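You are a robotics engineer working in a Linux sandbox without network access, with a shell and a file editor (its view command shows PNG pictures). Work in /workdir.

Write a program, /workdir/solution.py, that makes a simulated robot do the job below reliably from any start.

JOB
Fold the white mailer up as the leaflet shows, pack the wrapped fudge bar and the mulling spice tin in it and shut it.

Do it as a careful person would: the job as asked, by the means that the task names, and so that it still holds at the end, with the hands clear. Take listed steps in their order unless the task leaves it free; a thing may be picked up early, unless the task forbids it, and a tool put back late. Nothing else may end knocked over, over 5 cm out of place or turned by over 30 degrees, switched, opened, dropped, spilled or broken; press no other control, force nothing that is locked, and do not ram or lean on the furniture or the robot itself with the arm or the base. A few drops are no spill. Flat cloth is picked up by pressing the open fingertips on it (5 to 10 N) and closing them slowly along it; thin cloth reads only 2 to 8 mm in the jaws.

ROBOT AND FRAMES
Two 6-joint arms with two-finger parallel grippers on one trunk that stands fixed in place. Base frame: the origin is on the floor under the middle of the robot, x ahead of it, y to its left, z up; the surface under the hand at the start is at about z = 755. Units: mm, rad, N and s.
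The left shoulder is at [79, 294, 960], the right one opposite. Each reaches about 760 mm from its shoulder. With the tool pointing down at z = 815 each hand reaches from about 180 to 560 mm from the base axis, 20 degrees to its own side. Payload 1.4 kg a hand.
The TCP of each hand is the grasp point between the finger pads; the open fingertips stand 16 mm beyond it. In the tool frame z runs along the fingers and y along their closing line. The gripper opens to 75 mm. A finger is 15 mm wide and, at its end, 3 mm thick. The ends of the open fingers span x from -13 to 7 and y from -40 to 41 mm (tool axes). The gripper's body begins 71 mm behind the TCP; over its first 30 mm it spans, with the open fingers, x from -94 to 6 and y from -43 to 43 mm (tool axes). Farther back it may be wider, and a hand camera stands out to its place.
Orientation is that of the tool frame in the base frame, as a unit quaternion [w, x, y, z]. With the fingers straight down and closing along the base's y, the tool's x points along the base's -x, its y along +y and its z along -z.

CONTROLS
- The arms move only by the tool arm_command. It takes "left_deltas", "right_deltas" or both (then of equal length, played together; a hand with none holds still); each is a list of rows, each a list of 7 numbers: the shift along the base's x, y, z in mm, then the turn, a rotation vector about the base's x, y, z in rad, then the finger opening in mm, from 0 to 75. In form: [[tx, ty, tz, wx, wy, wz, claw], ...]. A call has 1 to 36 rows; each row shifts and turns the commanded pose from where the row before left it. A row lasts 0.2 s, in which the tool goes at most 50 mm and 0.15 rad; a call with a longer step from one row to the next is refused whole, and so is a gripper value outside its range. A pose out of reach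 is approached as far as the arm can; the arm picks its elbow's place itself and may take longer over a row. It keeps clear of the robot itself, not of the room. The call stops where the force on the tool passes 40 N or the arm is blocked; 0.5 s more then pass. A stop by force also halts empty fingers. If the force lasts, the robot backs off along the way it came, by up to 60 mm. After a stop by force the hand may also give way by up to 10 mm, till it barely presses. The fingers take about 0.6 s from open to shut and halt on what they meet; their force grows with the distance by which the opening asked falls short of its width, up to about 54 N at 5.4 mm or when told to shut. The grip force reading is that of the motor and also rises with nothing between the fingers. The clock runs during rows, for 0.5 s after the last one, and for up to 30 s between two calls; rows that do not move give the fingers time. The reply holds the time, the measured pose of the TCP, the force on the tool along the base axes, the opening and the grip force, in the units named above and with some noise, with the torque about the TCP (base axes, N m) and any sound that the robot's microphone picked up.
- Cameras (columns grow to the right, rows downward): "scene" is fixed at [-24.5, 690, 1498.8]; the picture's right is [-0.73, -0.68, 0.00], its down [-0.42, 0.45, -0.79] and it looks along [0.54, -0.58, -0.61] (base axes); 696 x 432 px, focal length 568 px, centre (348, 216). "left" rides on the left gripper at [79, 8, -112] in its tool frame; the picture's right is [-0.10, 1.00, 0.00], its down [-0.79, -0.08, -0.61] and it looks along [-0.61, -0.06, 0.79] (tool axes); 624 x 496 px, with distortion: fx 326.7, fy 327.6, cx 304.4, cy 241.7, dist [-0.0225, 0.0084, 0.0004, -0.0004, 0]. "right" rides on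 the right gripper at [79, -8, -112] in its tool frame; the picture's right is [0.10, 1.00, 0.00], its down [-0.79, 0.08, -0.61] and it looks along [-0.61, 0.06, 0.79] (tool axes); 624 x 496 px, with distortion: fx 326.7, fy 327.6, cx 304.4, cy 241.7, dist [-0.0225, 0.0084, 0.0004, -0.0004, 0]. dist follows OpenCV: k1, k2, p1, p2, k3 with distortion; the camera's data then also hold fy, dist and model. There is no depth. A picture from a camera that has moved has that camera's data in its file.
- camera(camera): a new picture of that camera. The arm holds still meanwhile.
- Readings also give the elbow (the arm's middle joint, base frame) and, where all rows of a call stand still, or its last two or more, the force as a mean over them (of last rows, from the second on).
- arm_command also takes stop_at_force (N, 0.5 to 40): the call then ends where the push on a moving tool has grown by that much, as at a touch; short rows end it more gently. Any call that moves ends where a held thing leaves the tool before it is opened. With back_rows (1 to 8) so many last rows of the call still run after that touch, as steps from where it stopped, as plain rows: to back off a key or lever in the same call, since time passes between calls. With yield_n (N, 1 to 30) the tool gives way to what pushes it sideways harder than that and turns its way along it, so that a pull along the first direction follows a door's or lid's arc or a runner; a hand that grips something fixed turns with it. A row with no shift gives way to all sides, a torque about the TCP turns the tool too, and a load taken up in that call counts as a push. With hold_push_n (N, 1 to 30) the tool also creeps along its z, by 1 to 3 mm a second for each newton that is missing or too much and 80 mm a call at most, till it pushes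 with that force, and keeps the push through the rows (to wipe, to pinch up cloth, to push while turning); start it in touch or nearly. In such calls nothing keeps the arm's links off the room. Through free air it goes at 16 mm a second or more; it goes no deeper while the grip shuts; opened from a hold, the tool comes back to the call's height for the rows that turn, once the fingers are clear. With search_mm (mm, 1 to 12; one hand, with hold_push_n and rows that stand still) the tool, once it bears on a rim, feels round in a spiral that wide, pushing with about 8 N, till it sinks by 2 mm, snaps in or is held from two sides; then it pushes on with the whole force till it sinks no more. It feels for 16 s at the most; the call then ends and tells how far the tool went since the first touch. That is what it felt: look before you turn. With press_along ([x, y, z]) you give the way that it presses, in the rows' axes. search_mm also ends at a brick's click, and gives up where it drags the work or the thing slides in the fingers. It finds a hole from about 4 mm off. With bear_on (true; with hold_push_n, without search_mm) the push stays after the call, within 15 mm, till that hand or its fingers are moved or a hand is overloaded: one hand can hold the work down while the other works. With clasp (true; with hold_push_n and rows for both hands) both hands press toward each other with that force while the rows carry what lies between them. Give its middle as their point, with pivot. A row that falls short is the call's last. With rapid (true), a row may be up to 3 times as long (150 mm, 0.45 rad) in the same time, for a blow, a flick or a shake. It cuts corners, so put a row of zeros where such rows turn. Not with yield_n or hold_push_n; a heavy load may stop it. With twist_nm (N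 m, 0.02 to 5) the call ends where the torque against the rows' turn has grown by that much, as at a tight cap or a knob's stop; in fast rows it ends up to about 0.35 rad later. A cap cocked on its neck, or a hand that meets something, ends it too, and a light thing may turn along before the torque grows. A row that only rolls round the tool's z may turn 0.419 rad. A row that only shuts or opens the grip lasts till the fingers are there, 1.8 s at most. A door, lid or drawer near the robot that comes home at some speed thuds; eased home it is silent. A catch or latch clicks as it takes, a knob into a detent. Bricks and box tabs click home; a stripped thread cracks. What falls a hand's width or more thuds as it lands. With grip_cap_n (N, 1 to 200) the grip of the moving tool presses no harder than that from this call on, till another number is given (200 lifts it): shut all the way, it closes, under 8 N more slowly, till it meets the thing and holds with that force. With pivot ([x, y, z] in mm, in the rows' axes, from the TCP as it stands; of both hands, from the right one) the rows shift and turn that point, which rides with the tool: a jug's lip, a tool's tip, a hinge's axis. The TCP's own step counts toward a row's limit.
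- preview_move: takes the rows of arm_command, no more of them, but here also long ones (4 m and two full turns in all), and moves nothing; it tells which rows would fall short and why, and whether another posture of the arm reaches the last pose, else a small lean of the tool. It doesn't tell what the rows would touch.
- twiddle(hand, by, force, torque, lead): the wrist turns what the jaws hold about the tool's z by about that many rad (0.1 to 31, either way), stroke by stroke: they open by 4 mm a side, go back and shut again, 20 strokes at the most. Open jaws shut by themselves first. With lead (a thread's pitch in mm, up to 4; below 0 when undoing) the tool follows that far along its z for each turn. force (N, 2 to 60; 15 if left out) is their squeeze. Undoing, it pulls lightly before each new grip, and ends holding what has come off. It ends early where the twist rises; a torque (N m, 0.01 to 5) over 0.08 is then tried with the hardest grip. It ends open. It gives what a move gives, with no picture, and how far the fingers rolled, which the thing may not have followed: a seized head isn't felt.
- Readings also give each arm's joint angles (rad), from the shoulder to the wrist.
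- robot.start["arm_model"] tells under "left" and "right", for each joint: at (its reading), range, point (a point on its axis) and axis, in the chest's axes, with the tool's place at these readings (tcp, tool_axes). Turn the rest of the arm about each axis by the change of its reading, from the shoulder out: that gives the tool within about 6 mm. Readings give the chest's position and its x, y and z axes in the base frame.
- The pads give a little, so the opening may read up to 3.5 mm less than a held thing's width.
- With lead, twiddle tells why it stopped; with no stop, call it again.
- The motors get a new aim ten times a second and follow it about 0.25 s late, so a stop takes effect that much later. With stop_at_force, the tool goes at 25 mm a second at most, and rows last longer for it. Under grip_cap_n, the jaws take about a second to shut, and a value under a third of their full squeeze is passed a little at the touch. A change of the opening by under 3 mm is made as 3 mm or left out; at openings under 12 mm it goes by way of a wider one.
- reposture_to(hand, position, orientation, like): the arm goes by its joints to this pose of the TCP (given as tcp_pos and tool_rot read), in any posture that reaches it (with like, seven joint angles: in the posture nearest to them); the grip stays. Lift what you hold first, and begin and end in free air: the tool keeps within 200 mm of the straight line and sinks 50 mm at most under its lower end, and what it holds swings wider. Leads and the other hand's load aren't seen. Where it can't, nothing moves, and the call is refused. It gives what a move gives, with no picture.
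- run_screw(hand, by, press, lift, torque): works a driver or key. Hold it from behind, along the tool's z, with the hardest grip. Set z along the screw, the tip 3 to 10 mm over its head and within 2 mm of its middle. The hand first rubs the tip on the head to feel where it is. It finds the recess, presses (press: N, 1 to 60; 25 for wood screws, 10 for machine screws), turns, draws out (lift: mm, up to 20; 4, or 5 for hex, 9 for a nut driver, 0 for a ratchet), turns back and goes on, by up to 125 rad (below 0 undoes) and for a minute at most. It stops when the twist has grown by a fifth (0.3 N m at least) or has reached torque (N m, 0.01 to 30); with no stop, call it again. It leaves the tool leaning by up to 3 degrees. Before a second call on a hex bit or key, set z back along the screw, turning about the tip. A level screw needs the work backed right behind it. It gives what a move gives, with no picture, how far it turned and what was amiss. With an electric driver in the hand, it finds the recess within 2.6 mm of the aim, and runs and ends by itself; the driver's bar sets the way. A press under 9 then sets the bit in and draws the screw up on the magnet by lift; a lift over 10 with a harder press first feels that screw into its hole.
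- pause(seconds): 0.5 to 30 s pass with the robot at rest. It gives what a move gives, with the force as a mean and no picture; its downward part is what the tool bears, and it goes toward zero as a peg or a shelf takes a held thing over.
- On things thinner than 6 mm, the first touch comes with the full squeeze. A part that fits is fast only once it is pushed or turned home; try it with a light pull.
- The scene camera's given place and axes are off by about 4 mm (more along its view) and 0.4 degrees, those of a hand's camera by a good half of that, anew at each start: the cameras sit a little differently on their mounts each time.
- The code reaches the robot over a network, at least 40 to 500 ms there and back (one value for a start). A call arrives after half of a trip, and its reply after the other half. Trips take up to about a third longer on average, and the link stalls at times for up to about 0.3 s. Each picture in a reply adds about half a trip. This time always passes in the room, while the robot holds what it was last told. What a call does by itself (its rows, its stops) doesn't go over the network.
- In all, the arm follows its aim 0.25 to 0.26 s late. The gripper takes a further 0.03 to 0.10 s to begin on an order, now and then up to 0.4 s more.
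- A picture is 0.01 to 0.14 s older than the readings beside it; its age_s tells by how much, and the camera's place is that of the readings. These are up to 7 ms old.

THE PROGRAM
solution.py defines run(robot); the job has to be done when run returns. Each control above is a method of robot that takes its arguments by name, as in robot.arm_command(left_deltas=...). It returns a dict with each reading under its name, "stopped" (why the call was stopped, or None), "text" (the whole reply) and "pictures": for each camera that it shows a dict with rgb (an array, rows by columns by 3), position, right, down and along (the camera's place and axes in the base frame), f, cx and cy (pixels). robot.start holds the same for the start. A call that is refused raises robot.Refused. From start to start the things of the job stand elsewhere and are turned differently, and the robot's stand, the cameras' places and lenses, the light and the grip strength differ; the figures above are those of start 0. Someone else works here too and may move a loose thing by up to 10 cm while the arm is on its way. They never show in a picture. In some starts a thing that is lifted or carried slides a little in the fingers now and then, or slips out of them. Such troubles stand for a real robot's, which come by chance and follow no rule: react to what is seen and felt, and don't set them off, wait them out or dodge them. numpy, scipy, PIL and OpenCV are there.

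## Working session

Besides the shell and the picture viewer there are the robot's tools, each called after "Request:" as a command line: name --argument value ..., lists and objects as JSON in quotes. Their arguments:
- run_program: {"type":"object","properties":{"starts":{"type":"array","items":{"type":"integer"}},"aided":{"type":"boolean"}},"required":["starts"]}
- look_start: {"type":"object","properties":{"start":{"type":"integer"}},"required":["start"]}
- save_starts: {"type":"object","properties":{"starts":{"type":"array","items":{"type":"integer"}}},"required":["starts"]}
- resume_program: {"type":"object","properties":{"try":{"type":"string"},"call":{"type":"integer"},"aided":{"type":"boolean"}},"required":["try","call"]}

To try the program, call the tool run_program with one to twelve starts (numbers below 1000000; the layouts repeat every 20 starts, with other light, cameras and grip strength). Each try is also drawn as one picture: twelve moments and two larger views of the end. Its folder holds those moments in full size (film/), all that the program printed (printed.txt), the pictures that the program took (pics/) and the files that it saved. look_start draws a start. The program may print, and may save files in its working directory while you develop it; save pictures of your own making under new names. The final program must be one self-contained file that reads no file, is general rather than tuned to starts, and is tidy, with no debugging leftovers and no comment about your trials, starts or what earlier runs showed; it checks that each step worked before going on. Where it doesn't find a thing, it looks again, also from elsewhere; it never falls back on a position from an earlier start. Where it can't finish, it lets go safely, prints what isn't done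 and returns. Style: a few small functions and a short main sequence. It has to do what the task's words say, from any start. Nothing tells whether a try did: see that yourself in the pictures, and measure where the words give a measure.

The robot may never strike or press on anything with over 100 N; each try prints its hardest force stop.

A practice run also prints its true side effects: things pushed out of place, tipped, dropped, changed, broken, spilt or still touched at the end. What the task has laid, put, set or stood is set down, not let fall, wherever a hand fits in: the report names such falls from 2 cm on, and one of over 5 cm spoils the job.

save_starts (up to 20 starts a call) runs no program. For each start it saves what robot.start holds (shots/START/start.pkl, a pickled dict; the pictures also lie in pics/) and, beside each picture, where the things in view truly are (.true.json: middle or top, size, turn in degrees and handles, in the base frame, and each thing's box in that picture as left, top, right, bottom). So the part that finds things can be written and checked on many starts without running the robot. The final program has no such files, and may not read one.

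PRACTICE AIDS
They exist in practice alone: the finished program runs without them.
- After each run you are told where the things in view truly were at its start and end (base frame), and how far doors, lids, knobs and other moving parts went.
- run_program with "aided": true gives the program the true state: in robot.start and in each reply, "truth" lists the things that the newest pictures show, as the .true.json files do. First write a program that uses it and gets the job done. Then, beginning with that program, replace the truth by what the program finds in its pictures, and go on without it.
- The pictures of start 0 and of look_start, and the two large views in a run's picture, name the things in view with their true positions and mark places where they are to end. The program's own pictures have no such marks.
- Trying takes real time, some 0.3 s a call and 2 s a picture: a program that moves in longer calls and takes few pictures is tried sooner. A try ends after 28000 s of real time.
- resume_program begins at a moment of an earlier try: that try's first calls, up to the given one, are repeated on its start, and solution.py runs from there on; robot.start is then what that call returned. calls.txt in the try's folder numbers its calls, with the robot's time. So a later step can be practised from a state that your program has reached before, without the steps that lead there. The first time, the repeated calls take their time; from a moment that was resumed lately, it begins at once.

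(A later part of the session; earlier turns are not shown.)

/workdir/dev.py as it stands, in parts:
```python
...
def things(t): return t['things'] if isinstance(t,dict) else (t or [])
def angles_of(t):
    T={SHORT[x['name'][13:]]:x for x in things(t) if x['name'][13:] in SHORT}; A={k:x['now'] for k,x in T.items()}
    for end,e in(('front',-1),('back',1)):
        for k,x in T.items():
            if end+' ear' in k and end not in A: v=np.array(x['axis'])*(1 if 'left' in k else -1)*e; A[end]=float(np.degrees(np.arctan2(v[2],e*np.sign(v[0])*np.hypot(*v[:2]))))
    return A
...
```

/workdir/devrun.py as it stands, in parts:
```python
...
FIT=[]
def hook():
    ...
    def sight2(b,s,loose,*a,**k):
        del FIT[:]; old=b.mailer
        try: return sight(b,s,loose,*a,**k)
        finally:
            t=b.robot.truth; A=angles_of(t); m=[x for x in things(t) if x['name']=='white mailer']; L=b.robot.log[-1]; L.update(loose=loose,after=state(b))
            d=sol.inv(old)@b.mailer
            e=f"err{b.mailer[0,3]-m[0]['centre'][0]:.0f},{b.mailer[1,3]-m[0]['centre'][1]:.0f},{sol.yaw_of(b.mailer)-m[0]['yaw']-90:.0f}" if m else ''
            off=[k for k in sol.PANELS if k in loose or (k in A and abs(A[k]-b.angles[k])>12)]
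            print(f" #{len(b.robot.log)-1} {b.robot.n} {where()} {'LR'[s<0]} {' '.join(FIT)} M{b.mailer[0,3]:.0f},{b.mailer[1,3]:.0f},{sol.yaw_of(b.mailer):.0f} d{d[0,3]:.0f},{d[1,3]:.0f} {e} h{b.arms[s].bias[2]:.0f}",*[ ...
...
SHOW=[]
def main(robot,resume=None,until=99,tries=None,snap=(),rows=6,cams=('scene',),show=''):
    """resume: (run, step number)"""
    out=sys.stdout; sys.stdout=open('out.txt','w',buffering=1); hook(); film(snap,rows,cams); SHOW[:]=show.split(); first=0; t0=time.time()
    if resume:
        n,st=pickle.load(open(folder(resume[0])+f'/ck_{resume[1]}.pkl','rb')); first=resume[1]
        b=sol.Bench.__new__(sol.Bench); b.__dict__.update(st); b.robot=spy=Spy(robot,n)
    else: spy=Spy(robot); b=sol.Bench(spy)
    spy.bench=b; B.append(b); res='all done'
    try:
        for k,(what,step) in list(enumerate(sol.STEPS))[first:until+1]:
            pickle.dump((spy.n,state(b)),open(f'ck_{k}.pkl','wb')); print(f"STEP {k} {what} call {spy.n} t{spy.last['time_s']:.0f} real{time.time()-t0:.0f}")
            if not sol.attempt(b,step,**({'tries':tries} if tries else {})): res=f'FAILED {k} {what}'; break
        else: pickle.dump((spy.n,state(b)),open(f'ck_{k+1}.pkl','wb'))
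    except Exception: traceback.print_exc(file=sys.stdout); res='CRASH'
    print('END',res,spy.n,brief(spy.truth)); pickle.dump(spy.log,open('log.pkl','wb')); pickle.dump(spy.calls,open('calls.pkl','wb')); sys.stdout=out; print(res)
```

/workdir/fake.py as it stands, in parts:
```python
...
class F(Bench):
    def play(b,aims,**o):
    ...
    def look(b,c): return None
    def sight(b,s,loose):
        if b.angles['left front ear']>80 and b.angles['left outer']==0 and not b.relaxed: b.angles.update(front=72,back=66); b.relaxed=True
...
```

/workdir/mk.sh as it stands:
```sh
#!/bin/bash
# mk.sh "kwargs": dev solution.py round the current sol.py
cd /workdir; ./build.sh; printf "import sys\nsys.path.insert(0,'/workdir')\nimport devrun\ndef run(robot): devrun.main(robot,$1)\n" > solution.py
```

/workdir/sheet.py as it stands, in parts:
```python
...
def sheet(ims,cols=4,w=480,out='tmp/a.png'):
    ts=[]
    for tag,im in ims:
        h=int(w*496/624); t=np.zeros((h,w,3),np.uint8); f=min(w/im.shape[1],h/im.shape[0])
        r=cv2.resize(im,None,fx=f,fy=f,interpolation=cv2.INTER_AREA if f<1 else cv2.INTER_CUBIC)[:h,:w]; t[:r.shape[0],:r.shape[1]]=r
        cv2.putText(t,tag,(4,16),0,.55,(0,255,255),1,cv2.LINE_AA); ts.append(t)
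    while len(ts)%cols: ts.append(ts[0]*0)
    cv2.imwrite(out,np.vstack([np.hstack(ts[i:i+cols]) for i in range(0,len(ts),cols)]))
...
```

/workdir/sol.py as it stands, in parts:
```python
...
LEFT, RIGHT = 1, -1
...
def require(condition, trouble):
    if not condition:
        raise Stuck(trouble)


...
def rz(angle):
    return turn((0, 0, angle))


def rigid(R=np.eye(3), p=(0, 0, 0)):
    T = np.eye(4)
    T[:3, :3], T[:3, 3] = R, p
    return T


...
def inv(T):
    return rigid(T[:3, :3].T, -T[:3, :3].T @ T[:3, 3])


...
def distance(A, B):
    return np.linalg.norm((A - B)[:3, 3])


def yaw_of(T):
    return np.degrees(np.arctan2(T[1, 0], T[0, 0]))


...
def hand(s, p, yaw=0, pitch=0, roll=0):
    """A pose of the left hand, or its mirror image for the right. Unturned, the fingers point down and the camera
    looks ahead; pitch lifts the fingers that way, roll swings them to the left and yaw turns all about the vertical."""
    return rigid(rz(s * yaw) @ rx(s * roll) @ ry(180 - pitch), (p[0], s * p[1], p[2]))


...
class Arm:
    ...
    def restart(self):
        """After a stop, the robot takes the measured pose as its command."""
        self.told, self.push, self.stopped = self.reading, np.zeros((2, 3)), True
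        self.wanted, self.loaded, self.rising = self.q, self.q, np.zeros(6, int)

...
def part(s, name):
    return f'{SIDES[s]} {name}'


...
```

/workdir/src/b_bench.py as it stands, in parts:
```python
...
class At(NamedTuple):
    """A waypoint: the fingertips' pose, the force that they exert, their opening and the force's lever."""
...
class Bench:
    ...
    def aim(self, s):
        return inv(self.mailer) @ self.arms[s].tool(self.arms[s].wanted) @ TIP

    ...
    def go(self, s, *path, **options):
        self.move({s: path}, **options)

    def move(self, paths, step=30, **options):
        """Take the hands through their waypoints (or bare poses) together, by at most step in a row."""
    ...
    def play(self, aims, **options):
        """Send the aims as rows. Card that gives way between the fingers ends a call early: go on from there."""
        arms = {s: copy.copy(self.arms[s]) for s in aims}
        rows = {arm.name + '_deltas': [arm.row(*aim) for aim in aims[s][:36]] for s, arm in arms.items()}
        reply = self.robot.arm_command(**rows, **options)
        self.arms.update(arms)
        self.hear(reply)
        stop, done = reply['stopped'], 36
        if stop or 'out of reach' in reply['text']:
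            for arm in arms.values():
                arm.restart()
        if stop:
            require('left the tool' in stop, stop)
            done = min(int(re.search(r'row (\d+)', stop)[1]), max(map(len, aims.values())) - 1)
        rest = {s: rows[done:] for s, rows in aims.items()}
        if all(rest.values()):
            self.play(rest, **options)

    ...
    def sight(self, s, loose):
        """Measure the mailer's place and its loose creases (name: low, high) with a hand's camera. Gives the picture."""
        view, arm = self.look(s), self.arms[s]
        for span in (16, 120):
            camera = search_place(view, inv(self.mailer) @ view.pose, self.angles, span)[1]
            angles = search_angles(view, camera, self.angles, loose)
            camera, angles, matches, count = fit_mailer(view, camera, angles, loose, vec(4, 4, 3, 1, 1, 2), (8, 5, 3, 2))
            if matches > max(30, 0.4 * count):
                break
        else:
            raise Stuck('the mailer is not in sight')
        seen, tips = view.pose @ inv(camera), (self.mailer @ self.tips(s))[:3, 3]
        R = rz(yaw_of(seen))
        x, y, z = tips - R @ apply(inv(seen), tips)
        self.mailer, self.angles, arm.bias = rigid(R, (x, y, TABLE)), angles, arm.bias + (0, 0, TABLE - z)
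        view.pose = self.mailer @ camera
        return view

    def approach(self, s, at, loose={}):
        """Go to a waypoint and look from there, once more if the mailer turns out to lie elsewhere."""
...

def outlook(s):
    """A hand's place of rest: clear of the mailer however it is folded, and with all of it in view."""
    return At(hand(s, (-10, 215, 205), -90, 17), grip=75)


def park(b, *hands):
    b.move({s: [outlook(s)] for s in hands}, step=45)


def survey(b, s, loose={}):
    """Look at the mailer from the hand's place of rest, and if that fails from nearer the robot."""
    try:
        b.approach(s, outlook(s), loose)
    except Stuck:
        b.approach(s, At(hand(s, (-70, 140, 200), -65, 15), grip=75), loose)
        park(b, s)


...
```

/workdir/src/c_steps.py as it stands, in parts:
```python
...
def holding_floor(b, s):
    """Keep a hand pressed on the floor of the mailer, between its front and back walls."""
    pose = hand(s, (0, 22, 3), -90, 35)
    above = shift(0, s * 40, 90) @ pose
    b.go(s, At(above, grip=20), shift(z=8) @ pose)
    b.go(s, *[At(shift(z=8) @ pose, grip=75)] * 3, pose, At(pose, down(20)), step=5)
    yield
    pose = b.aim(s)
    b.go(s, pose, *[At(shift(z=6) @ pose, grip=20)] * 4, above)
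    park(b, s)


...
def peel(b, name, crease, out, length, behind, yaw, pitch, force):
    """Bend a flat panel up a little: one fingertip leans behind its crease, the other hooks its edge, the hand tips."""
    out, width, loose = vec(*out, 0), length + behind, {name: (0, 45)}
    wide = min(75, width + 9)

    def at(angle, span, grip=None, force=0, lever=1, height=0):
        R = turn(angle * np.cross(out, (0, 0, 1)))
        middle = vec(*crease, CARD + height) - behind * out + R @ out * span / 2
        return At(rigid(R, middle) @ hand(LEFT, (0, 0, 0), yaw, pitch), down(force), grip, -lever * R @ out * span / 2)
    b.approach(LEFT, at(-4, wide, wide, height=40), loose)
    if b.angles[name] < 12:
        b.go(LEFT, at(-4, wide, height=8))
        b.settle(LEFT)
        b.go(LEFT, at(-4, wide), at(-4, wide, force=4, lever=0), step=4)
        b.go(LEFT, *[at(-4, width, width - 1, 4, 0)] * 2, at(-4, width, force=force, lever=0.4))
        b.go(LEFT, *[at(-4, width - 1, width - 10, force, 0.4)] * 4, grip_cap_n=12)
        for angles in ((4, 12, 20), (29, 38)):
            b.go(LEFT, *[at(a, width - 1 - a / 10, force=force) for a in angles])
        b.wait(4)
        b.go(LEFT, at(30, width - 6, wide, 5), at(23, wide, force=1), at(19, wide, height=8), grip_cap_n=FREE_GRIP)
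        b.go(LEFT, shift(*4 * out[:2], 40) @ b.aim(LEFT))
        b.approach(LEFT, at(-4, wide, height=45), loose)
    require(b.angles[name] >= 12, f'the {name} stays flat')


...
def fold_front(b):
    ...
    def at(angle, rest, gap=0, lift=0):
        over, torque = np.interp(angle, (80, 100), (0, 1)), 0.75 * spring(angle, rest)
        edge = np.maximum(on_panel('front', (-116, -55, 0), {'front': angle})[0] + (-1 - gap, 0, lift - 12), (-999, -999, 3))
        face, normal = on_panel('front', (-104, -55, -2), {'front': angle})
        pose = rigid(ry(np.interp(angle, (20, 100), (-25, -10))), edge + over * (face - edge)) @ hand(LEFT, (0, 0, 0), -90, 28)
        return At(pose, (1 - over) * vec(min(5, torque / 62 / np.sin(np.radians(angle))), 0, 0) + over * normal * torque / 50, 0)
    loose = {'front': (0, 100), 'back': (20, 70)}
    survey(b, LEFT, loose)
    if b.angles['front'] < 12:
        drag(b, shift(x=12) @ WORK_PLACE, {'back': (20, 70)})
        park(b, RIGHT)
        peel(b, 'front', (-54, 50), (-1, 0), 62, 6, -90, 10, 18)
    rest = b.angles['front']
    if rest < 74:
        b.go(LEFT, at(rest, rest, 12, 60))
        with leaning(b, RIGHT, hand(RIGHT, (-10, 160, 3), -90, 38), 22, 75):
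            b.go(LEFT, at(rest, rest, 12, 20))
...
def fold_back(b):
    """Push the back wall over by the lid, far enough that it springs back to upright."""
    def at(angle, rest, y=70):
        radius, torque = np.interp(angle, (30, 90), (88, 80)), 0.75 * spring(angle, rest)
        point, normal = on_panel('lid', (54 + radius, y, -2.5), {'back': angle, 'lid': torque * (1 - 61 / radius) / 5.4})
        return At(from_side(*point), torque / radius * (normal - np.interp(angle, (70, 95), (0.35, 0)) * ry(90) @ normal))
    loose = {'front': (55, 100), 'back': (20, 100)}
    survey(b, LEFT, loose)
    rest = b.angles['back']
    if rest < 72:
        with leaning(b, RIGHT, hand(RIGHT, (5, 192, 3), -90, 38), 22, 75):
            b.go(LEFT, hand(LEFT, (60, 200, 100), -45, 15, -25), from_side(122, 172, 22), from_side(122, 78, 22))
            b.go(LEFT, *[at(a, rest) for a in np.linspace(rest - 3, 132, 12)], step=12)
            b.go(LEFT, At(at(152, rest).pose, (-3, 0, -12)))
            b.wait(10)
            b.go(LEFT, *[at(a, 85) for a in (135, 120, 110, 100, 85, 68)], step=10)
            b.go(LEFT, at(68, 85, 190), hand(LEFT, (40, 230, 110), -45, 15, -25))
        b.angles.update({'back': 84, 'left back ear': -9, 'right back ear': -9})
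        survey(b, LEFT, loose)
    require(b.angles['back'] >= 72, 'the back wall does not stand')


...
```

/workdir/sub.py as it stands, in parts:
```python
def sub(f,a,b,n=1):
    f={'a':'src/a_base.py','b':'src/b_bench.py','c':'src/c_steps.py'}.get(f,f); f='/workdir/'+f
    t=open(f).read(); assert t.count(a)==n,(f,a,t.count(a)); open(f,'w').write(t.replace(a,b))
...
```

```bash
cd /workdir; cat src/a_base.py
```

```text
"""Fold the white mailer, pack the fudge bar and the spice tin in it and shut it.

Lengths are in mm, angles in degrees and forces in N. A hand's pose is that of its fingertips in the mailer's frame:
the origin is on the table under the middle of the mailer's floor, x points toward its lid and y to the left.
A hand, or a side of the mailer, is named by the sign s of its y.
"""
import copy
import re
from contextlib import contextmanager, suppress
from functools import partial
from typing import NamedTuple

import cv2
import numpy as np
from scipy.ndimage import map_coordinates
from scipy.optimize import least_squares
from scipy.spatial.transform import Rotation

LEFT, RIGHT = 1, -1
SIDES = {LEFT: 'left', RIGHT: 'right'}
TABLE = 755.0


class Stuck(Exception):
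    """A step did not work."""


def require(condition, trouble):
    if not condition:
        raise Stuck(trouble)


# ---------------------------------------------------------------- geometry

def vec(*a):
    return np.array(a, float)


def unit(v):
    return v / (np.linalg.norm(v, axis=-1, keepdims=True) + 1e-12)


def turn(v):
    return cv2.Rodrigues(np.radians(np.asarray(v, float)))[0]


def turn_of(R):
    return np.degrees(Rotation.from_matrix(R[:3, :3]).as_rotvec())


def rx(angle):
    return turn((angle, 0, 0))


def ry(angle):
    return turn((0, angle, 0))


def rz(angle):
    return turn((0, 0, angle))


def rigid(R=np.eye(3), p=(0, 0, 0)):
    T = np.eye(4)
    T[:3, :3], T[:3, 3] = R, p
    return T


def about(point, R):
    return rigid(R, point - R @ point)


def shift(x=0, y=0, z=0):
    return rigid(p=(x, y, z))


def apply(T, P):
    return np.asarray(P, float) @ T[:3, :3].T + T[:3, 3]


def inv(T):
    return rigid(T[:3, :3].T, -T[:3, :3].T @ T[:3, 3])


def blend(A, B, f):
    return rigid(turn(f * turn_of(B @ inv(A))) @ A[:3, :3], A[:3, 3] + f * (B - A)[:3, 3])


def distance(A, B):
    return np.linalg.norm((A - B)[:3, 3])


def yaw_of(T):
    return np.degrees(np.arctan2(T[1, 0], T[0, 0]))


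def inside(outline, P):
    a = np.array(outline, float)
    b = np.roll(a, -1, 0)
    x, y = P[..., :1], P[..., 1:2]
    cut = a[:, 0] + (y - a[:, 1]) * (b[:, 0] - a[:, 0]) / (b[:, 1] - a[:, 1] + 1e-12)
    return (((a[:, 1] > y) != (b[:, 1] > y)) & (x < cut)).sum(-1) % 2 == 1


def hand(s, p, yaw=0, pitch=0, roll=0):
    """A pose of the left hand, or its mirror image for the right. Unturned, the fingers point down and the camera
    looks ahead; pitch lifts the fingers that way, roll swings them to the left and yaw turns all about the vertical."""
    return rigid(rz(s * yaw) @ rx(s * roll) @ ry(180 - pitch), (p[0], s * p[1], p[2]))


def withdrawn(pose, by):
    return pose @ shift(z=-by)


def down(force):
    return vec(0, 0, -force)


# ---------------------------------------------------------------- the arms

JOINTS = [0, 1, 3, 4, 5, 6]
JOINT_STIFFNESS = vec(80, 80, 80, 10, 10, 10) * 1000
JOINT_LAG = np.radians([[-0.17, -0.5, -0.7, -0.18, -0.35, -0.25], [0.17, 0.75, 0.18, 0.48, 0.3, 0.25]])
JOINT_ERROR = np.radians([0.7, 0.7, 0.7, 2.5, 2.5, 2.5])
TIP = shift(6, 0, 15)
CAMERA_MOUNT = {LEFT: rigid(turn((-28.45, -31.35, 91.77)), (79.5, 7.9, -112.2)),
                RIGHT: rigid(turn((-30.58, -27.70, 81.11)), (79.3, -7.6, -111.5))}
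FINGER_OUTLINE = vec((8.3, 15.2, -35.8), (8.1, 6.3, -13.9), (8.0, 1.4, 15.0), (8.5, 0, 15.3), (-4.9, 0, 12.3),
                     (-26.3, 0, -12))
FINGER_PARTS = [vec((8.5, 0, 15.3), (8, 1.4, 15), (-5, 0, 12.3), (8, 6.3, -14), (8, 0, -14), (-28, 0, -14),
                    (-28, 5, -14)),
                vec((8, 6.3, -14), (8, 0, -14), (-28, 0, -14), (8, 26, -64), (8, 0, -64), (-75, 0, -64),
                    (-75, 26, -64))]
HAND_BODY = vec(*[(x, y, z) for x in (-94, 10) for y in (-48, 48) for z in (-60, -125)])


class Arm:
    """One arm: its kinematics, the errors of its readings and the pose that it was last told."""

    def __init__(self, s, start):
        self.name = SIDES[s]
        model, chest = start['arm_model'][self.name], vec(*start['chest position'])
        self.home = np.array(model['at'])[JOINTS]
        self.limits = np.array(model['range'])[JOINTS]
        self.points = np.array(model['point'])[JOINTS] + chest
        self.axes = unit(np.array(model['axis'])[JOINTS])
        self.rest = rigid(Rotation.from_matrix(np.array(model['tool_axes']).T).as_matrix(), model['tcp'] + chest)
        self.offsets, self.bias = np.zeros(6), np.zeros(3)
        self.mount, self.lag = CAMERA_MOUNT[s], JOINT_LAG.copy()
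        self.read(start)
        self.grip = self.width
        self.restart()
        self.stopped = False

    def read(self, reply):
        w, *xyz = reply[self.name + '_tool_rot']
        self.reading = rigid(Rotation.from_quat([*xyz, w]).as_matrix(), reply[self.name + '_tcp_pos'])
        self.q = self.solve(self.reading, np.array(reply[self.name + '_joint angles'])[JOINTS])
        self.width = reply[self.name + '_width']

    def restart(self):
        """After a stop, the robot takes the measured pose as its command."""
        self.told, self.push, self.stopped = self.reading, np.zeros((2, 3)), True
        self.wanted, self.loaded, self.rising = self.q, self.q, np.zeros(6, int)

    def chain(self, q):
        T, points, axes = np.eye(4), [], []
        for point, axis, angle in zip(self.points, self.axes, np.degrees(q - self.home)):
            points.append(apply(T, point))
            axes.append(T[:3, :3] @ axis)
            T = T @ about(point, turn(axis * angle))
        return T @ self.rest, np.array(points), np.array(axes)

    def solve(self, goal, q):
        for _ in range(40):
            T, points, axes = self.chain(q)
            miss = np.r_[(goal - T)[:3, 3], 200 * np.radians(turn_of(goal @ inv(T)))]
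            if np.abs(miss).max() < 0.03:
                return q
            J = np.vstack([np.cross(axes, T[:3, 3] - points).T, 200 * axes.T])
            step = np.linalg.solve(J.T @ J + 30 * np.eye(6), J.T @ miss)
            q = np.clip(q + step * min(1, 0.3 / np.abs(step).max()), *(self.limits + [-0.3, 0.3]).T)
        raise Stuck(f'the {self.name} hand cannot reach {goal[:3, 3].round()}')

    def tool(self, q):
        """Where the tool truly is at these joint readings."""
        return shift(*self.bias) @ self.chain(q + self.offsets)[0]

    def joints_for(self, tips, q):
        return self.solve(shift(*-self.bias) @ tips @ inv(TIP), q + self.offsets) - self.offsets

    def row(self, tips, push, grip):
        """The next row. It leads the soft joints by their friction and by as much as the push bends them."""
        self.wanted, self.push, self.grip = self.joints_for(tips, self.wanted), push, grip
        T, points, axes = self.chain(self.wanted)
        torques = np.cross(axes, (T @ TIP)[:3, 3] - points) @ push[0] + axes @ push[1]
        loaded = self.wanted + torques / JOINT_STIFFNESS
        self.rising = np.where(np.abs(loaded - self.loaded) > 4e-4, loaded > self.loaded, self.rising)
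        self.loaded = loaded
        T = self.chain(np.clip(loaded + self.lag[self.rising, range(6)], *(self.limits + [0.02, -0.02]).T))[0]
        step, spin = (T - self.told)[:3, 3], turn_of(T @ inv(self.told))
        step, spin = step / max(1, np.linalg.norm(step) / 49), spin / max(1, np.linalg.norm(spin) / 8.5)
        self.told = rigid(turn(spin) @ self.told[:3, :3], self.told[:3, 3] + step)
        return [*step.tolist(), *np.radians(spin).tolist(), float(grip)]

    def learn_lag(self):
        """Put what is missing in free air down to friction, or after a stop to the command that the robot took."""
        if self.stopped:
            wanted, self.stopped = self.chain(self.wanted)[0], False
            self.told = rigid((self.reading @ inv(wanted) @ self.told)[:3, :3],
                              (self.told + self.reading - wanted)[:3, 3])
        else:
            miss = np.clip(self.wanted - self.q, -0.01, 0.01)
            self.lag[self.rising, range(6)] += 0.8 * miss
            self.rising = np.where(np.abs(miss) > 1e-3, miss > 0, self.rising)

    def hand_parts(self):
        fingers = [part * (1, s, 1) + (0, s * self.width / 2, 0) for s in SIDES for part in FINGER_PARTS]
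        return [apply(self.tool(self.q), part) for part in fingers + [HAND_BODY]]


# ---------------------------------------------------------------- pictures

class View:
    """One picture, with its lens and the pose of its camera. Its methods take points in the camera's frame.

    An edge is a point on a bright-to-dark step, with two neighbours: one on the dark side and one along the step."""

    def __init__(self, picture):
        self.rgb = picture['rgb']
        axes = np.column_stack([picture['right'], picture['down'], picture['along']])
        self.pose = rigid(Rotation.from_matrix(axes).as_matrix(), picture['position'])
        self.focal = vec(picture['f'], picture.get('fy', picture['f']))
        self.centre = vec(picture['cx'], picture['cy'])
        self.dist = picture.get('dist', (0, 0))
        self.light = cv2.GaussianBlur(self.rgb.min(-1).astype('f4'), (0, 0), 0.7)
        self.hidden = np.ones(self.light.shape, 'u1')
        self.hidden[2:-2, 2:-2] = 0

    def project(self, P):
        xy = P[..., :2] / np.maximum(P[..., 2:], 5)
        r = np.minimum((xy ** 2).sum(-1, keepdims=True), 2)
        return self.centre + self.focal * xy * (1 + r * (self.dist[0] + r * self.dist[1]))

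    def hide(self, P, margin):
        if P[:, 2].max() > 5:
            hull = cv2.convexHull(np.clip(self.project(P), -5000, 5000).astype('i4'))
            cv2.fillConvexPoly(self.hidden, hull, 1)
            cv2.polylines(self.hidden, [hull], True, 1, 2 * margin)

    def trace(self, edges):
        """The pixels of edges, and their normals toward the dark side."""
        uv, outward, onward = self.project(edges).transpose(1, 0, 2)
        normal = unit(onward - uv)[:, ::-1] * (1, -1)
        return uv, normal * np.sign(np.sum(normal * (outward - uv), 1, keepdims=True))

    def nearest_steps(self, edges, reach):
        """For each edge: the clearest step within reach, the normal, the step's height and if it can be seen."""
        uv, normal = self.trace(edges)
        out = np.arange(-reach - 1, reach + 1.1, 0.5)
        at = np.moveaxis(uv[:, None] + normal[:, None] * out[:, None], -1, 0)[::-1]
        line = map_coordinates(self.light, at, order=1, mode='nearest')
        free = map_coordinates(self.hidden, at, order=0, cval=1) == 0
        drop, out = (line[:, :-2] - line[:, 2:]) * free[:, 1:-1], out[1:-1]
        k = np.clip(np.argmax(drop * (1 - 0.5 * np.abs(out) / (reach + 1)), 1), 1, len(out) - 2)
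        before, height, after = (drop[np.arange(len(uv)), k + d] for d in (-1, 0, 1))
        found = out[k] + 0.5 * np.clip(0.5 * (before - after) / np.minimum(before - 2 * height + after, -1e-6), -1, 1)
        return uv + normal * found[:, None], normal, height, free[:, len(out) // 2 + 1] & (edges[:, 0, 2] > 25)

    def step_maps(self, reach):
        """For eight directions: how much each pixel speaks for a step within reach of it."""
        level = np.log(self.light + 20)
        slope = (cv2.Sobel(level, -1, 1, 0) + 1j * cv2.Sobel(level, -1, 0, 1)) / 8
        disc = cv2.getStructuringElement(cv2.MORPH_ELLIPSE, (2 * reach + 1,) * 2)
        maps = []
        for k in range(8):
            fall = -slope * np.exp(-1j * k * np.pi / 4)
            clear = np.clip((fall.real - 0.7 * np.abs(fall.imag) - 0.015) / 0.05, 0, 1) * (self.hidden == 0)
            near = cv2.dilate(clear, disc)
            maps.append((near - 0.25 - 0.5 * cv2.blur(near, (61, 61))) * (self.hidden == 0))
        return np.array(maps)

    def support(self, maps, edges, shifts=np.zeros((1, 3))):
        """How much the picture speaks for the edges at each of the shifts."""
        direction = np.rint(np.arctan2(*self.trace(edges)[1].T[::-1]) * 4 / np.pi).astype(int) % 8
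        uv = np.clip(self.project(edges[:, 0] + shifts[:, None]) + 0.5, 0, np.array(maps.shape[:0:-1]) - 1).astype(int)
        return maps[direction, uv[..., 1], uv[..., 0]].sum(1)

    def fit(self, shape, spread, reaches):
        """Fit a shape's parameters, which lie within about spread of zero, to the steps in the picture.

        shape(x) picks the edges that show at x and gives the function that places them."""
        x = np.zeros(len(spread))
        for reach in reaches:
            place = shape(x)
            uv, normal, height, visible = self.nearest_steps(place(x), reach)
            good = visible & (height > 8)

            def misses(x):
                return np.sum((self.project(place(x)[good, 0]) - uv[good]) * normal[good], 1)
            for _ in range(3):
                miss = misses(x)
                J = np.column_stack([(misses(x + d) - miss) / 0.01 for d in 0.01 * np.eye(len(x))])
                weight = 0.3 / (1 + (miss / max(0.6, reach / 5)) ** 2)
                x = x - np.linalg.solve(J.T @ (weight[:, None] * J) + np.diag(spread ** -2),
                                        J.T @ (weight * miss) + x / spread ** 2)
        return x

    def agreement(self, edges):
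        """How many of the edges the picture bears out, and how many are in view."""
        uv, _, height, visible = self.nearest_steps(edges, 2.5)
        near = np.linalg.norm(uv - self.project(edges[:, 0]), axis=1) < 1.5
        return np.sum(visible & near & (height > 8)), visible.sum()


def edges_along(points, spacing, outward):
    """Edges at even spacing on a polyline; outward(point, direction) points to their dark side."""
    edges = []
    for a, b in zip(points[:-1], points[1:]):
        n, onward = max(1, int(np.linalg.norm(b - a) / spacing)), unit(b - a)
        for p in a + np.outer((np.arange(n) + 0.5) / n, b - a):
            edges.append((p, p + 0.1 * unit(outward(p, onward)), p + 0.1 * onward))
    return np.array(edges)


def edges_around(outline, spacing, sense=1):
    """Edges on a level outline that is bright inside (sense 1) or dark inside (sense -1)."""
    sense *= np.sign(cv2.contourArea(np.float32(outline), True))
    return edges_along(np.c_[outline, np.zeros(len(outline))], spacing, lambda p, t: np.cross(t, (0, 0, sense)))


def nudged(pose, x, pivot):
    return shift(*x[:3]) @ about(pivot, turn(x[3:6])) @ pose


def fit_mount(view, arm):
    """Where a hand's camera sits, from the outline of its dark fingers."""
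    eye = arm.mount[:3, 3]
    edges = np.vstack([edges_along(FINGER_OUTLINE * (1, s, 1) + (0, s * arm.width / 2, 0), 1.5,
                                   lambda p, t: s * np.cross(t, p - eye)) for s in SIDES])
    view = copy.copy(view)
    view.light, view.hidden = cv2.GaussianBlur(view.rgb.max(-1).astype('f4'), (0, 0), 0.6), 0 * view.hidden
    x = view.fit(lambda _: lambda x: apply(inv(shift(*x) @ arm.mount), edges), vec(4, 4, 4), (14, 8, 4, 2.5))
    return shift(*x) @ arm.mount


# ---------------------------------------------------------------- the mailer

CARD = 3.0


def part(s, name):
    return f'{SIDES[s]} {name}'


def mailer_panels():
    """name: (parent, point on its crease, axis of its fold, outline), as the blank lies flat."""
    def mirrored(*half):
        return list(half) + [(x, -y) for x, y in half[::-1]]
    front = mirrored((-54, 86.5), (-116, 86.5), (-116, 10.5), (-108.5, 7.5), (-105.5, 0.1))
    flap = mirrored((220, 74), (257, 74), (265, 72.5), (271, 68), (275.5, 62), (277, 54))
    ear = [(57.3, 87), (57.3, 133), (60.5, 137), (98, 137), (113, 112), (114, 87)]
    wing = [(118, 79), (121, 92), (127, 101), (137, 111), (150, 122), (162, 131), (196, 131), (215, 79)]
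    panels = {'floor': (None, (0, 0), (1, 0, 0), mirrored((-54, 88), (54, 88))),
              'front': ('floor', (-54, 0), (0, 1, 0), front),
              'back': ('floor', (54, 0), (0, -1, 0), mirrored((54, 86.5), (115, 86.5))),
              'lid': ('back', (115, 0), (0, -1, 0), mirrored((115, 78), (220, 78))),
              'flap': ('lid', (220, 0), (0, -1, 0), flap)}
    for s in SIDES:
        for name, parent, crease, outline in (
                ('front ear', 'front', 85.3, [(-x, y) for x, y in ear]),
                ('back ear', 'back', 85.3, ear),
                ('wing', 'lid', 77.3, wing),
                ('outer', 'floor', 88.3, [(56, 88), (56, 150), (-56, 150), (-56, 88)]),
                ('top', part(s, 'outer'), 149.4, [(52, 150), (52, 156), (-52, 156), (-52, 150)]),
                ('inner', part(s, 'top'), 155.6, [(52, 156), (49.5, 218), (-49.5, 218), (-52, 156)])):
            panels[part(s, name)] = (parent, (0, s * crease), (s, 0, 0), [(x, s * y) for x, y in outline])
    return panels


PANELS = mailer_panels()
SLOTS = [[(x, y), (x, y + 4.5), (x + 22.3, y + 4.5), (x + 22.3, y), (x, y)] for x in (17.8, -40.1) for y in (80.5, -85)]


def blank_edges():
    """The edges of all slots and panels of the flat blank; for each its panel's number and if it is cut or a crease."""
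    found = [(edge, 0, True) for slot in SLOTS for edge in edges_around(slot, 3, -1)]
    for k, (name, (parent, _, _, outline)) in enumerate(PANELS.items()):
        edges = edges_around(outline + outline[:1], 3)
        beyond = edges[:, 0] + 20 * (edges[:, 1] - edges[:, 0])
        joined = [inside(panel[3], beyond) for other, panel in PANELS.items() if name == panel[0] or other == parent]
        found += [(edge, k, not crease) for edge, crease in zip(edges, np.any(joined, 0))]
    return map(np.array, zip(*found))


EDGES, EDGE_PANEL, EDGE_CUT = blank_edges()


def panel_poses(angles):
    """Each panel's map from the flat blank to the mailer's frame."""
    poses = {}
    for name, (parent, crease, axis, _) in PANELS.items():
        fold = about(vec(*crease, CARD / 2), turn(angles.get(name, 0) * vec(*axis)))
        poses[name] = poses.get(parent, np.eye(4)) @ fold
    return poses


def on_panel(name, point, angles):
    """Where a point of the flat blank lies once folded, and which way its panel goes on folding."""
    pose = panel_poses(angles)[name]
    return apply(pose, point), pose[:3, 2]


def folded(edges, panel, angles):
    stack = np.array(list(panel_poses(angles).values()))[panel]
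    return np.einsum('nij,nkj->nki', stack[:, :3, :3], edges) + stack[:, None, :3, 3]


def in_sight(P, eye, angles, panel=-1):
    """Which of these points no panel but their own hides from an eye."""
    seen = np.ones(len(P), bool)
    for k, (name, pose) in enumerate(panel_poses(angles).items()):
        a, b = (apply(inv(pose), p) for p in (eye, P))
        f = (a[2] - CARD * (a[2] > 0)) / (a[2] - b[:, 2] + 1e-9)
        seen &= ~((f > 0) & (f < 0.99) & (panel != k) & inside(PANELS[name][3], a + f[:, None] * (b - a)))
    return seen


def edges_in_sight(eye, angles, inner=False):
    """The flat edges that show to an eye against the room, or if inner the cut ones that show against other panels.
    They lie on the faces that are turned to the eye. Also gives their panels."""
    height = np.array([apply(inv(pose), eye)[2] for pose in panel_poses(angles).values()])[EDGE_PANEL]
    edges = EDGES + (height > CARD / 2)[:, None, None] * vec(0, 0, CARD)
    P, outward, onward = folded(edges, EDGE_PANEL, angles).transpose(1, 0, 2)
    seen = (np.abs(height) > 0.08 * np.linalg.norm(P - eye, axis=1)) & in_sight(P, eye, angles, EDGE_PANEL)
    across = unit(np.cross(P - eye, onward - P))
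    beside = P + 4 * across * np.sign(np.sum(across * (outward - P), 1, keepdims=True))
    outline = in_sight(eye + 10 * (beside - eye), eye, angles, EDGE_PANEL)
    seen &= EDGE_CUT & ~outline if inner else outline
    return edges[seen], EDGE_PANEL[seen]


def mailer_edges(camera, angles, inner=False):
    return folded(*edges_in_sight(camera[:3, 3], angles, inner), angles)


def search_place(view, camera, angles, span):
    """Slide and turn the mailer on the table by up to span: the best support, and the camera's pose in its frame."""
    edges, maps = mailer_edges(camera, angles)[::2], view.step_maps(5)
    steps = np.arange(-span, span + 1, 4)
    shifts = vec(*[(x, y, 0) for x in steps for y in steps])
    found = []
    for yaw in 2.5 * np.arange(-min(span // 8, 12), min(span // 8, 12) + 1):
        support = view.support(maps, apply(inv(camera) @ rigid(rz(yaw)), edges), shifts @ camera[:3, :3])
        support -= (np.linalg.norm(shifts, axis=1) + 2 * abs(yaw)) / span
        found.append((support.max(), inv(rigid(rz(yaw), shifts[support.argmax()])) @ camera))
    return max(found, key=lambda place: place[0])


def search_angles(view, camera, angles, loose):
    """Try each loose crease through its range (name: low, high) and keep the angle with the best support."""
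    maps, angles = view.step_maps(3), dict(angles)
    either_way = np.maximum(maps, np.roll(maps, 4, 0)) - 0.1
    for name in [name for name in PANELS if name in loose]:
        def support(angle):
            outline, inner = (apply(inv(camera), mailer_edges(camera, {**angles, name: angle}, k)) for k in (False, True))
            return view.support(maps, outline)[0] + view.support(either_way, inner)[0] - abs(angle - angles[name]) / 30
        angles[name] = max([angles[name], *np.arange(*loose[name], 3.0)], key=support)
    return angles


def fit_mailer(view, camera, angles, loose, spread, reaches):
    """Refine the camera's pose in the mailer's frame and the loose creases; also gives the matches and edges."""
    def state(x):
        moved = {name: angles[name] + d for name, d in zip(loose, x[6:])}
        return nudged(camera, x, apply(camera, (0, 0, 140))), {**angles, **moved}

    def shape(x):
        pose, now = state(x)
        seen = edges_in_sight(pose[:3, 3], now)

        def place(x):
            pose, now = state(x)
            return apply(inv(pose), folded(*seen, now))
        return place
    camera, angles = state(view.fit(shape, np.r_[spread, [5.0] * len(loose)], reaches))
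    return camera, angles, *view.agreement(apply(inv(camera), mailer_edges(camera, angles)))


# ---------------------------------------------------------------- the things to pack

class Item(NamedTuple):
    """A flat thing with a white label on top; tint is the step in hues from the label to its rim."""
    name: str
    side: int
    size: tuple
    label: tuple
    tint: tuple


FUDGE = Item('fudge bar', LEFT, (92, 46, 18), (59.5, 36), (-0.19, 0.2, 0.32))
TIN = Item('spice tin', RIGHT, (81, 49, 18), (57.5, 34.5), (-0.3, -0.38, 0.24))


def hues(rgb):
    """Brightness, red against green and green against blue, such that a change of light adds the same to all pixels."""
    return np.log(np.float32(rgb) + 6) @ np.float32([(0, 1, 0), (0.4, -1, 1), (0, 0, -1)])


def search_label(view, item, middle, span):
    """Where round middle the item lies level: how many sides of its label match (up to 4), and its pose."""
    cell, tint, colours = 1.5, vec(*item.tint), hues(view.rgb)
    steps = np.arange(-span, span + 1, cell)
    grid = np.stack(np.meshgrid(steps, steps, [item.size[2]], indexing='ij'), -1)[:, :, 0]
    found = []
    for yaw in range(0, 180, 5):
        frame = middle @ rigid(rz(yaw))
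        top = cv2.remap(colours, view.project(apply(inv(view.pose) @ frame, grid)).astype('f4'), None, cv2.INTER_LINEAR)
        sides = 0
        for axis in (0, 1):
            band = cv2.blur(top, (int(0.8 * item.label[1 - axis] / cell) | 1, 1)[::1 - 2 * axis])
            half = round(item.label[axis] / 2 / cell)
            for way in (1, -1):
                rim, *label = (np.roll(band, -way * (half + d), axis) for d in (2, -1, -2, -3))
                step = rim - np.mean(label, 0)
                share = np.clip(step @ tint / (tint @ tint), 0.7, 1.2)[..., None]
                sides = sides + np.maximum(1 - np.linalg.norm(step / share - tint, axis=-1) / np.linalg.norm(tint), 0)
        i, j = np.unravel_index(sides.argmax(), sides.shape)
        found.append((sides[i, j], frame @ shift(steps[i], steps[j])))
    return max(found, key=lambda place: place[0])


def spot(view, item, middle, span, spread=vec(3, 3, 8, 0.5, 0.5, 4)):
    """The item's pose, if its label shows within span of middle; spread tells how freely it may be fitted."""
    sides, pose = search_label(view, item, middle, span + 40)
    x, y = np.array(item.label) / 2
    edges = edges_around([(x, y), (-x, y), (-x, -y), (x, -y), (x, y)], 2) + (0, 0, item.size[2])
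    reach = max(3, 2 * view.focal[0] / distance(view.pose, pose))

    def moved(x):
        return pose @ nudged(np.eye(4), x, vec(0, 0, item.size[2]))
    found = moved(view.fit(lambda _: lambda x: apply(inv(view.pose) @ moved(x), edges), spread, (reach, reach, 3, 2)))
    matches = view.agreement(apply(inv(view.pose) @ found, edges))[0]
    return found if sides > 1.5 and matches > 0.45 * len(edges) else None
```

```bash
cd /workdir; cat sub.py | head -20; cat dev.py | head -40; python3 - <<'E'
from sub import *
sub('b','''        """Send the aims as rows. Card that gives way between the fingers ends a call early: go on from there."""
''','''        """Send the aims as rows. Card that gives way between the fingers stops both arms early: go on from there."""
''')
sub('b','''        stop, done = reply['stopped'], 36
        if stop or 'out of reach' in reply['text']:
            for arm in arms.values():
                arm.restart()
        if stop:
            require('left the tool' in stop, stop)
''','''        stop, done = reply['stopped'], 36
        idle = {s: [(self.mailer @ self.aim(s), arm.push, arm.grip)] for s, arm in self.arms.items() if s not in aims}
        for s, arm in self.arms.items():
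            if stop or s in aims and 'out of reach' in reply['text']:
                arm.restart()
        if stop:
            if idle:
                self.play(idle)
            require('left the tool' in stop, stop)
''')
sub('b','''def outlook(s):
    """A hand's place of rest: clear of the mailer however it is folded, and with all of it in view."""
    return At(hand(s, (-10, 215, 205), -90, 17), grip=75)
''','''def outlook(b, s):
    """A hand's place of rest: clear of the mailer however it is folded, and with all of it in view."""
    if b.angles[part(s, 'outer')] > 80:
        return At(hand(s, (-10, 150, 190), -90, 30), grip=0)
    return At(hand(s, (-10, 215, 205), -90, 17), grip=75)
''')
sub('b',"b.move({s: [outlook(s)] for s in hands}, step=45)","b.move({s: [outlook(b, s)] for s in hands}, step=45)")
sub('b',"b.approach(s, outlook(s), loose)","b.approach(s, outlook(b, s), loose)")
sub('b',"for span in (16, 120):","for span in (32, 128):")
sub('c',"pose = hand(s, (0, 22, 3), -90, 35)","pose = hand(s, (-5, 22, 3), -90, 35)")
sub('c',"At(at(152, rest).pose, (-3, 0, -12))","At(at(149, rest).pose, (-3, 0, -12))")
sub('c',"    if b.angles[name] < 12:\n        b.go(LEFT, at(-4, wide, height=8))","    if b.angles[name] < 11:\n        b.go(LEFT, at(-4, wide, height=8))")
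sub('c',"require(b.angles[name] >= 12,","require(b.angles[name] >= 11,")
sub('c',"if b.angles['front'] < 12:","if b.angles['front'] < 11:")
E
grep -n "outlook" src/*.py fake.py | cut -c1-150
```

```text
def sub(f,a,b,n=1):
    f={'a':'src/a_base.py','b':'src/b_bench.py','c':'src/c_steps.py'}.get(f,f); f='/workdir/'+f
    t=open(f).read(); assert t.count(a)==n,(f,a,t.count(a)); open(f,'w').write(t.replace(a,b))
def between(f,a,b,new):
    """Replace from the start of a up to (not including) b."""
    f={'a':'src/a_base.py','b':'src/b_bench.py','c':'src/c_steps.py'}.get(f,f); f='/workdir/'+f
    t=open(f).read(); assert t.count(a)==1,(a,t.count(a)); i=t.index(a); j=t.index(b,i+1) if b else len(t); open(f,'w').write(t[:i]+new+t[j:])
"""Development helpers (not part of the final program)."""
import pickle, os, glob, copy, traceback
import numpy as np
np.set_printoptions(precision=1,suppress=True,linewidth=200)
SHORT={'front wall':'front','back wall':'back','tuck flap':'flap','lid':'lid'}
for s in('left','right'):
    SHORT.update({f'{s} front ear':f'{s} front ear',f'{s} back ear':f'{s} back ear',f'{s} lid wing':f'{s} wing',f'{s} outer wall':f'{s} outer',f'{s} wall top':f'{s} top',f'{s} inner wall':f'{s} inner'})
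def things(t): return t['things'] if isinstance(t,dict) else (t or [])
def angles_of(t):
    T={SHORT[x['name'][13:]]:x for x in things(t) if x['name'][13:] in SHORT}; A={k:x['now'] for k,x in T.items()}
    for end,e in(('front',-1),('back',1)):
        for k,x in T.items():
            if end+' ear' in k and end not in A: v=np.array(x['axis'])*(1 if 'left' in k else -1)*e; A[end]=float(np.degrees(np.arctan2(v[2],e*np.sign(v[0])*np.hypot(*v[:2]))))
    return A
def ab(n): return ''.join(w[0] for w in n.split()).upper() if ' ' in n else n
def brief(t):
    m=[x for x in things(t) if x['name']=='white mailer']
    return (f"M{m[0]['centre'][0]:.0f},{m[0]['centre'][1]:.0f},{m[0]['centre'][2]-756:.0f} y{m[0]['yaw']+90:.0f} t{m[0]['tilt']} " if m else '')+' '.join(f'{ab(k)}={v:.0f}' for k,v in sorted(angles_of(t).items()) if abs(v)>.5)
class Spy:
    """Wraps the robot: counts calls, keeps pictures and truth."""
    def __init__(s,robot,n=0): s._r=robot; s.start=robot.start; s.Refused=robot.Refused; s.n=n; s.log=[]; s.last=robot.start; s.tag=''; s.truth=robot.start.get('truth'); s.bench=None
    def __getattr__(s,name):
        def f(**kw):
            r=getattr(s._r,name)(**kw); s.n+=1
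            if r.get('truth'): s.truth=r['truth']
            if name=='camera':
                b=s.bench
                s.log.append(dict(tag=f'{s.n} {s.tag}',cam=kw['camera'],pic=r['pictures'][kw['camera']],truth=r.get('truth'),state=None if b is None else state(b)))
            else:
                s.last=r
                if r.get('stopped'): print('  STOP',s.n,r['stopped'])
                for l in r['text'].split('\n'):
                    if name!='preview_move' and any(w in l.lower() for w in('sound','click','short','thud','reach')): print('  TEXT',s.n,l[:40],l[-130:] if len(l)>40 else '')
            return r
        return f
def state(b): return copy.deepcopy({k:(v if k!='arms' else {h:a.__dict__ for h,a in v.items()}) for k,v in b.__dict__.items() if k!='robot'})
def restore(C,st,robot=None):
    b=C.Bench.__new__(C.Bench); b.__dict__.update(copy.deepcopy(st)); b.robot=robot; arms={}
    for h,d in b.arms.items():
        a=C.Arm.__new__(C.Arm); a.__dict__.update(d); arms[h]=a
src/b_bench.py:144:def outlook(b, s):
src/b_bench.py:152:    b.move({s: [outlook(b, s)] for s in hands}, step=45)
src/b_bench.py:158:        b.approach(s, outlook(b, s), loose)
```

```bash
cd /workdir; python3 - <<'E'
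from sub import *
sub('b','''            if idle:
                self.play(idle)
            require('left the tool' in stop, stop)
''','''            require('left the tool' in stop, stop)
            if idle:
                self.play(idle)
''')
sub('devrun.py','''        del FIT[:]; old=b.mailer
        try: return sight(b,s,loose,*a,**k)
''','''        del FIT[:]; old=b.mailer
        try: return cheat(b,s,loose,sight) if CHEAT else sight(b,s,loose,*a,**k)
''')
sub('devrun.py','''FIT=[]
''','''FIT=[]; CHEAT=[]
def true_place(t):
    m=[x for x in things(t) if x['name']=='white mailer']
    return sol.rigid(sol.rz(m[0]['yaw']+90),(*m[0]['centre'][:2],sol.TABLE)) if m else None
def cheat(b,s,loose,sight):
    """True angles; the place from the picture, begun at the true one."""
    view=b.look(s); t=b.robot.truth; b.angles={**b.angles,**angles_of(t)}; P=true_place(t); look=b.look; arm=b.arms[s]; bias=arm.bias
    if P is not None: b.mailer=P
    else: P=b.mailer
    b.look=lambda s: view
    sp=sol.search_place; sol.search_place=lambda view,camera,angles,span: sp(view,camera,angles,8)
    try:
        sight(b,s,{})
        if sol.distance(b.mailer,P)>7 or abs(sol.yaw_of(sol.inv(P)@b.mailer))>3: FIT.append('FAR'); b.mailer=P; arm.bias=bias
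    except sol.Stuck: FIT.append('NONE')
    finally: del b.look; sol.search_place=sp
    return view
''')
sub('devrun.py',"cams=('scene',),show=''):","cams=('scene',),show='',cheating=False):")
sub('devrun.py',"SHOW[:]=show.split();","SHOW[:]=show.split(); CHEAT[:]=[1]*cheating;")
E
cat > last.sh <<'E'
#!/bin/bash
d=$(ls -d /workdir/runs/* | tail -1); echo $d; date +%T; if [ -n "$S" ]; then sed -E "s/ (LBE|LFE|RBE|RFE|LI|LO|LT|RI|RO|RT)=[-0-9]+//g" $d/out.txt; else cat $d/out.txt; fi | cut -c1-${W:-230}
n=$(basename $d | cut -c1-3); [ -f $d/log.pkl ] && python3 /workdir/sheet.py $((10#$n)) "${1:-all}" ${2:-4} ${3:-400}
E
cat sheet.py; ls runs | tail -5; ./mk.sh "tries=2,cheating=True"; python3 fake.py r 0 2 | tail -5
```

```text
import sys,pickle,cv2,numpy as np,glob
def sheet(ims,cols=4,w=480,out='tmp/a.png'):
    ts=[]
    for tag,im in ims:
        h=int(w*496/624); t=np.zeros((h,w,3),np.uint8); f=min(w/im.shape[1],h/im.shape[0])
        r=cv2.resize(im,None,fx=f,fy=f,interpolation=cv2.INTER_AREA if f<1 else cv2.INTER_CUBIC)[:h,:w]; t[:r.shape[0],:r.shape[1]]=r
        cv2.putText(t,tag,(4,16),0,.55,(0,255,255),1,cv2.LINE_AA); ts.append(t)
    while len(ts)%cols: ts.append(ts[0]*0)
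    cv2.imwrite(out,np.vstack([np.hstack(ts[i:i+cols]) for i in range(0,len(ts),cols)]))
def folder(n):
    n,*s=str(n).split('_'); return glob.glob(f"/workdir/runs/{int(n):03d}_start{s[0] if s else '*'}")[0]
def load(n,f='log'): return pickle.load(open(folder(n)+f'/{f}.pkl','rb'))
if __name__=='__main__':
    log=load(sys.argv[1]); idx=eval(sys.argv[2]) if len(sys.argv)>2 and sys.argv[2]!='all' else range(len(log))
    sheet([(f"{i} {log[i]['cam']} {log[i]['tag']}",log[i]['pic']['rgb'][...,::-1].copy()) for i in idx],*map(int,sys.argv[3:]))
059_start1
059_start18
059_start5
060_start1
061_start1
start 0 calls 285 rows 1885
  limits
start 2 calls 294 rows 1925
  limits; find_mailer:760R J4:4
```

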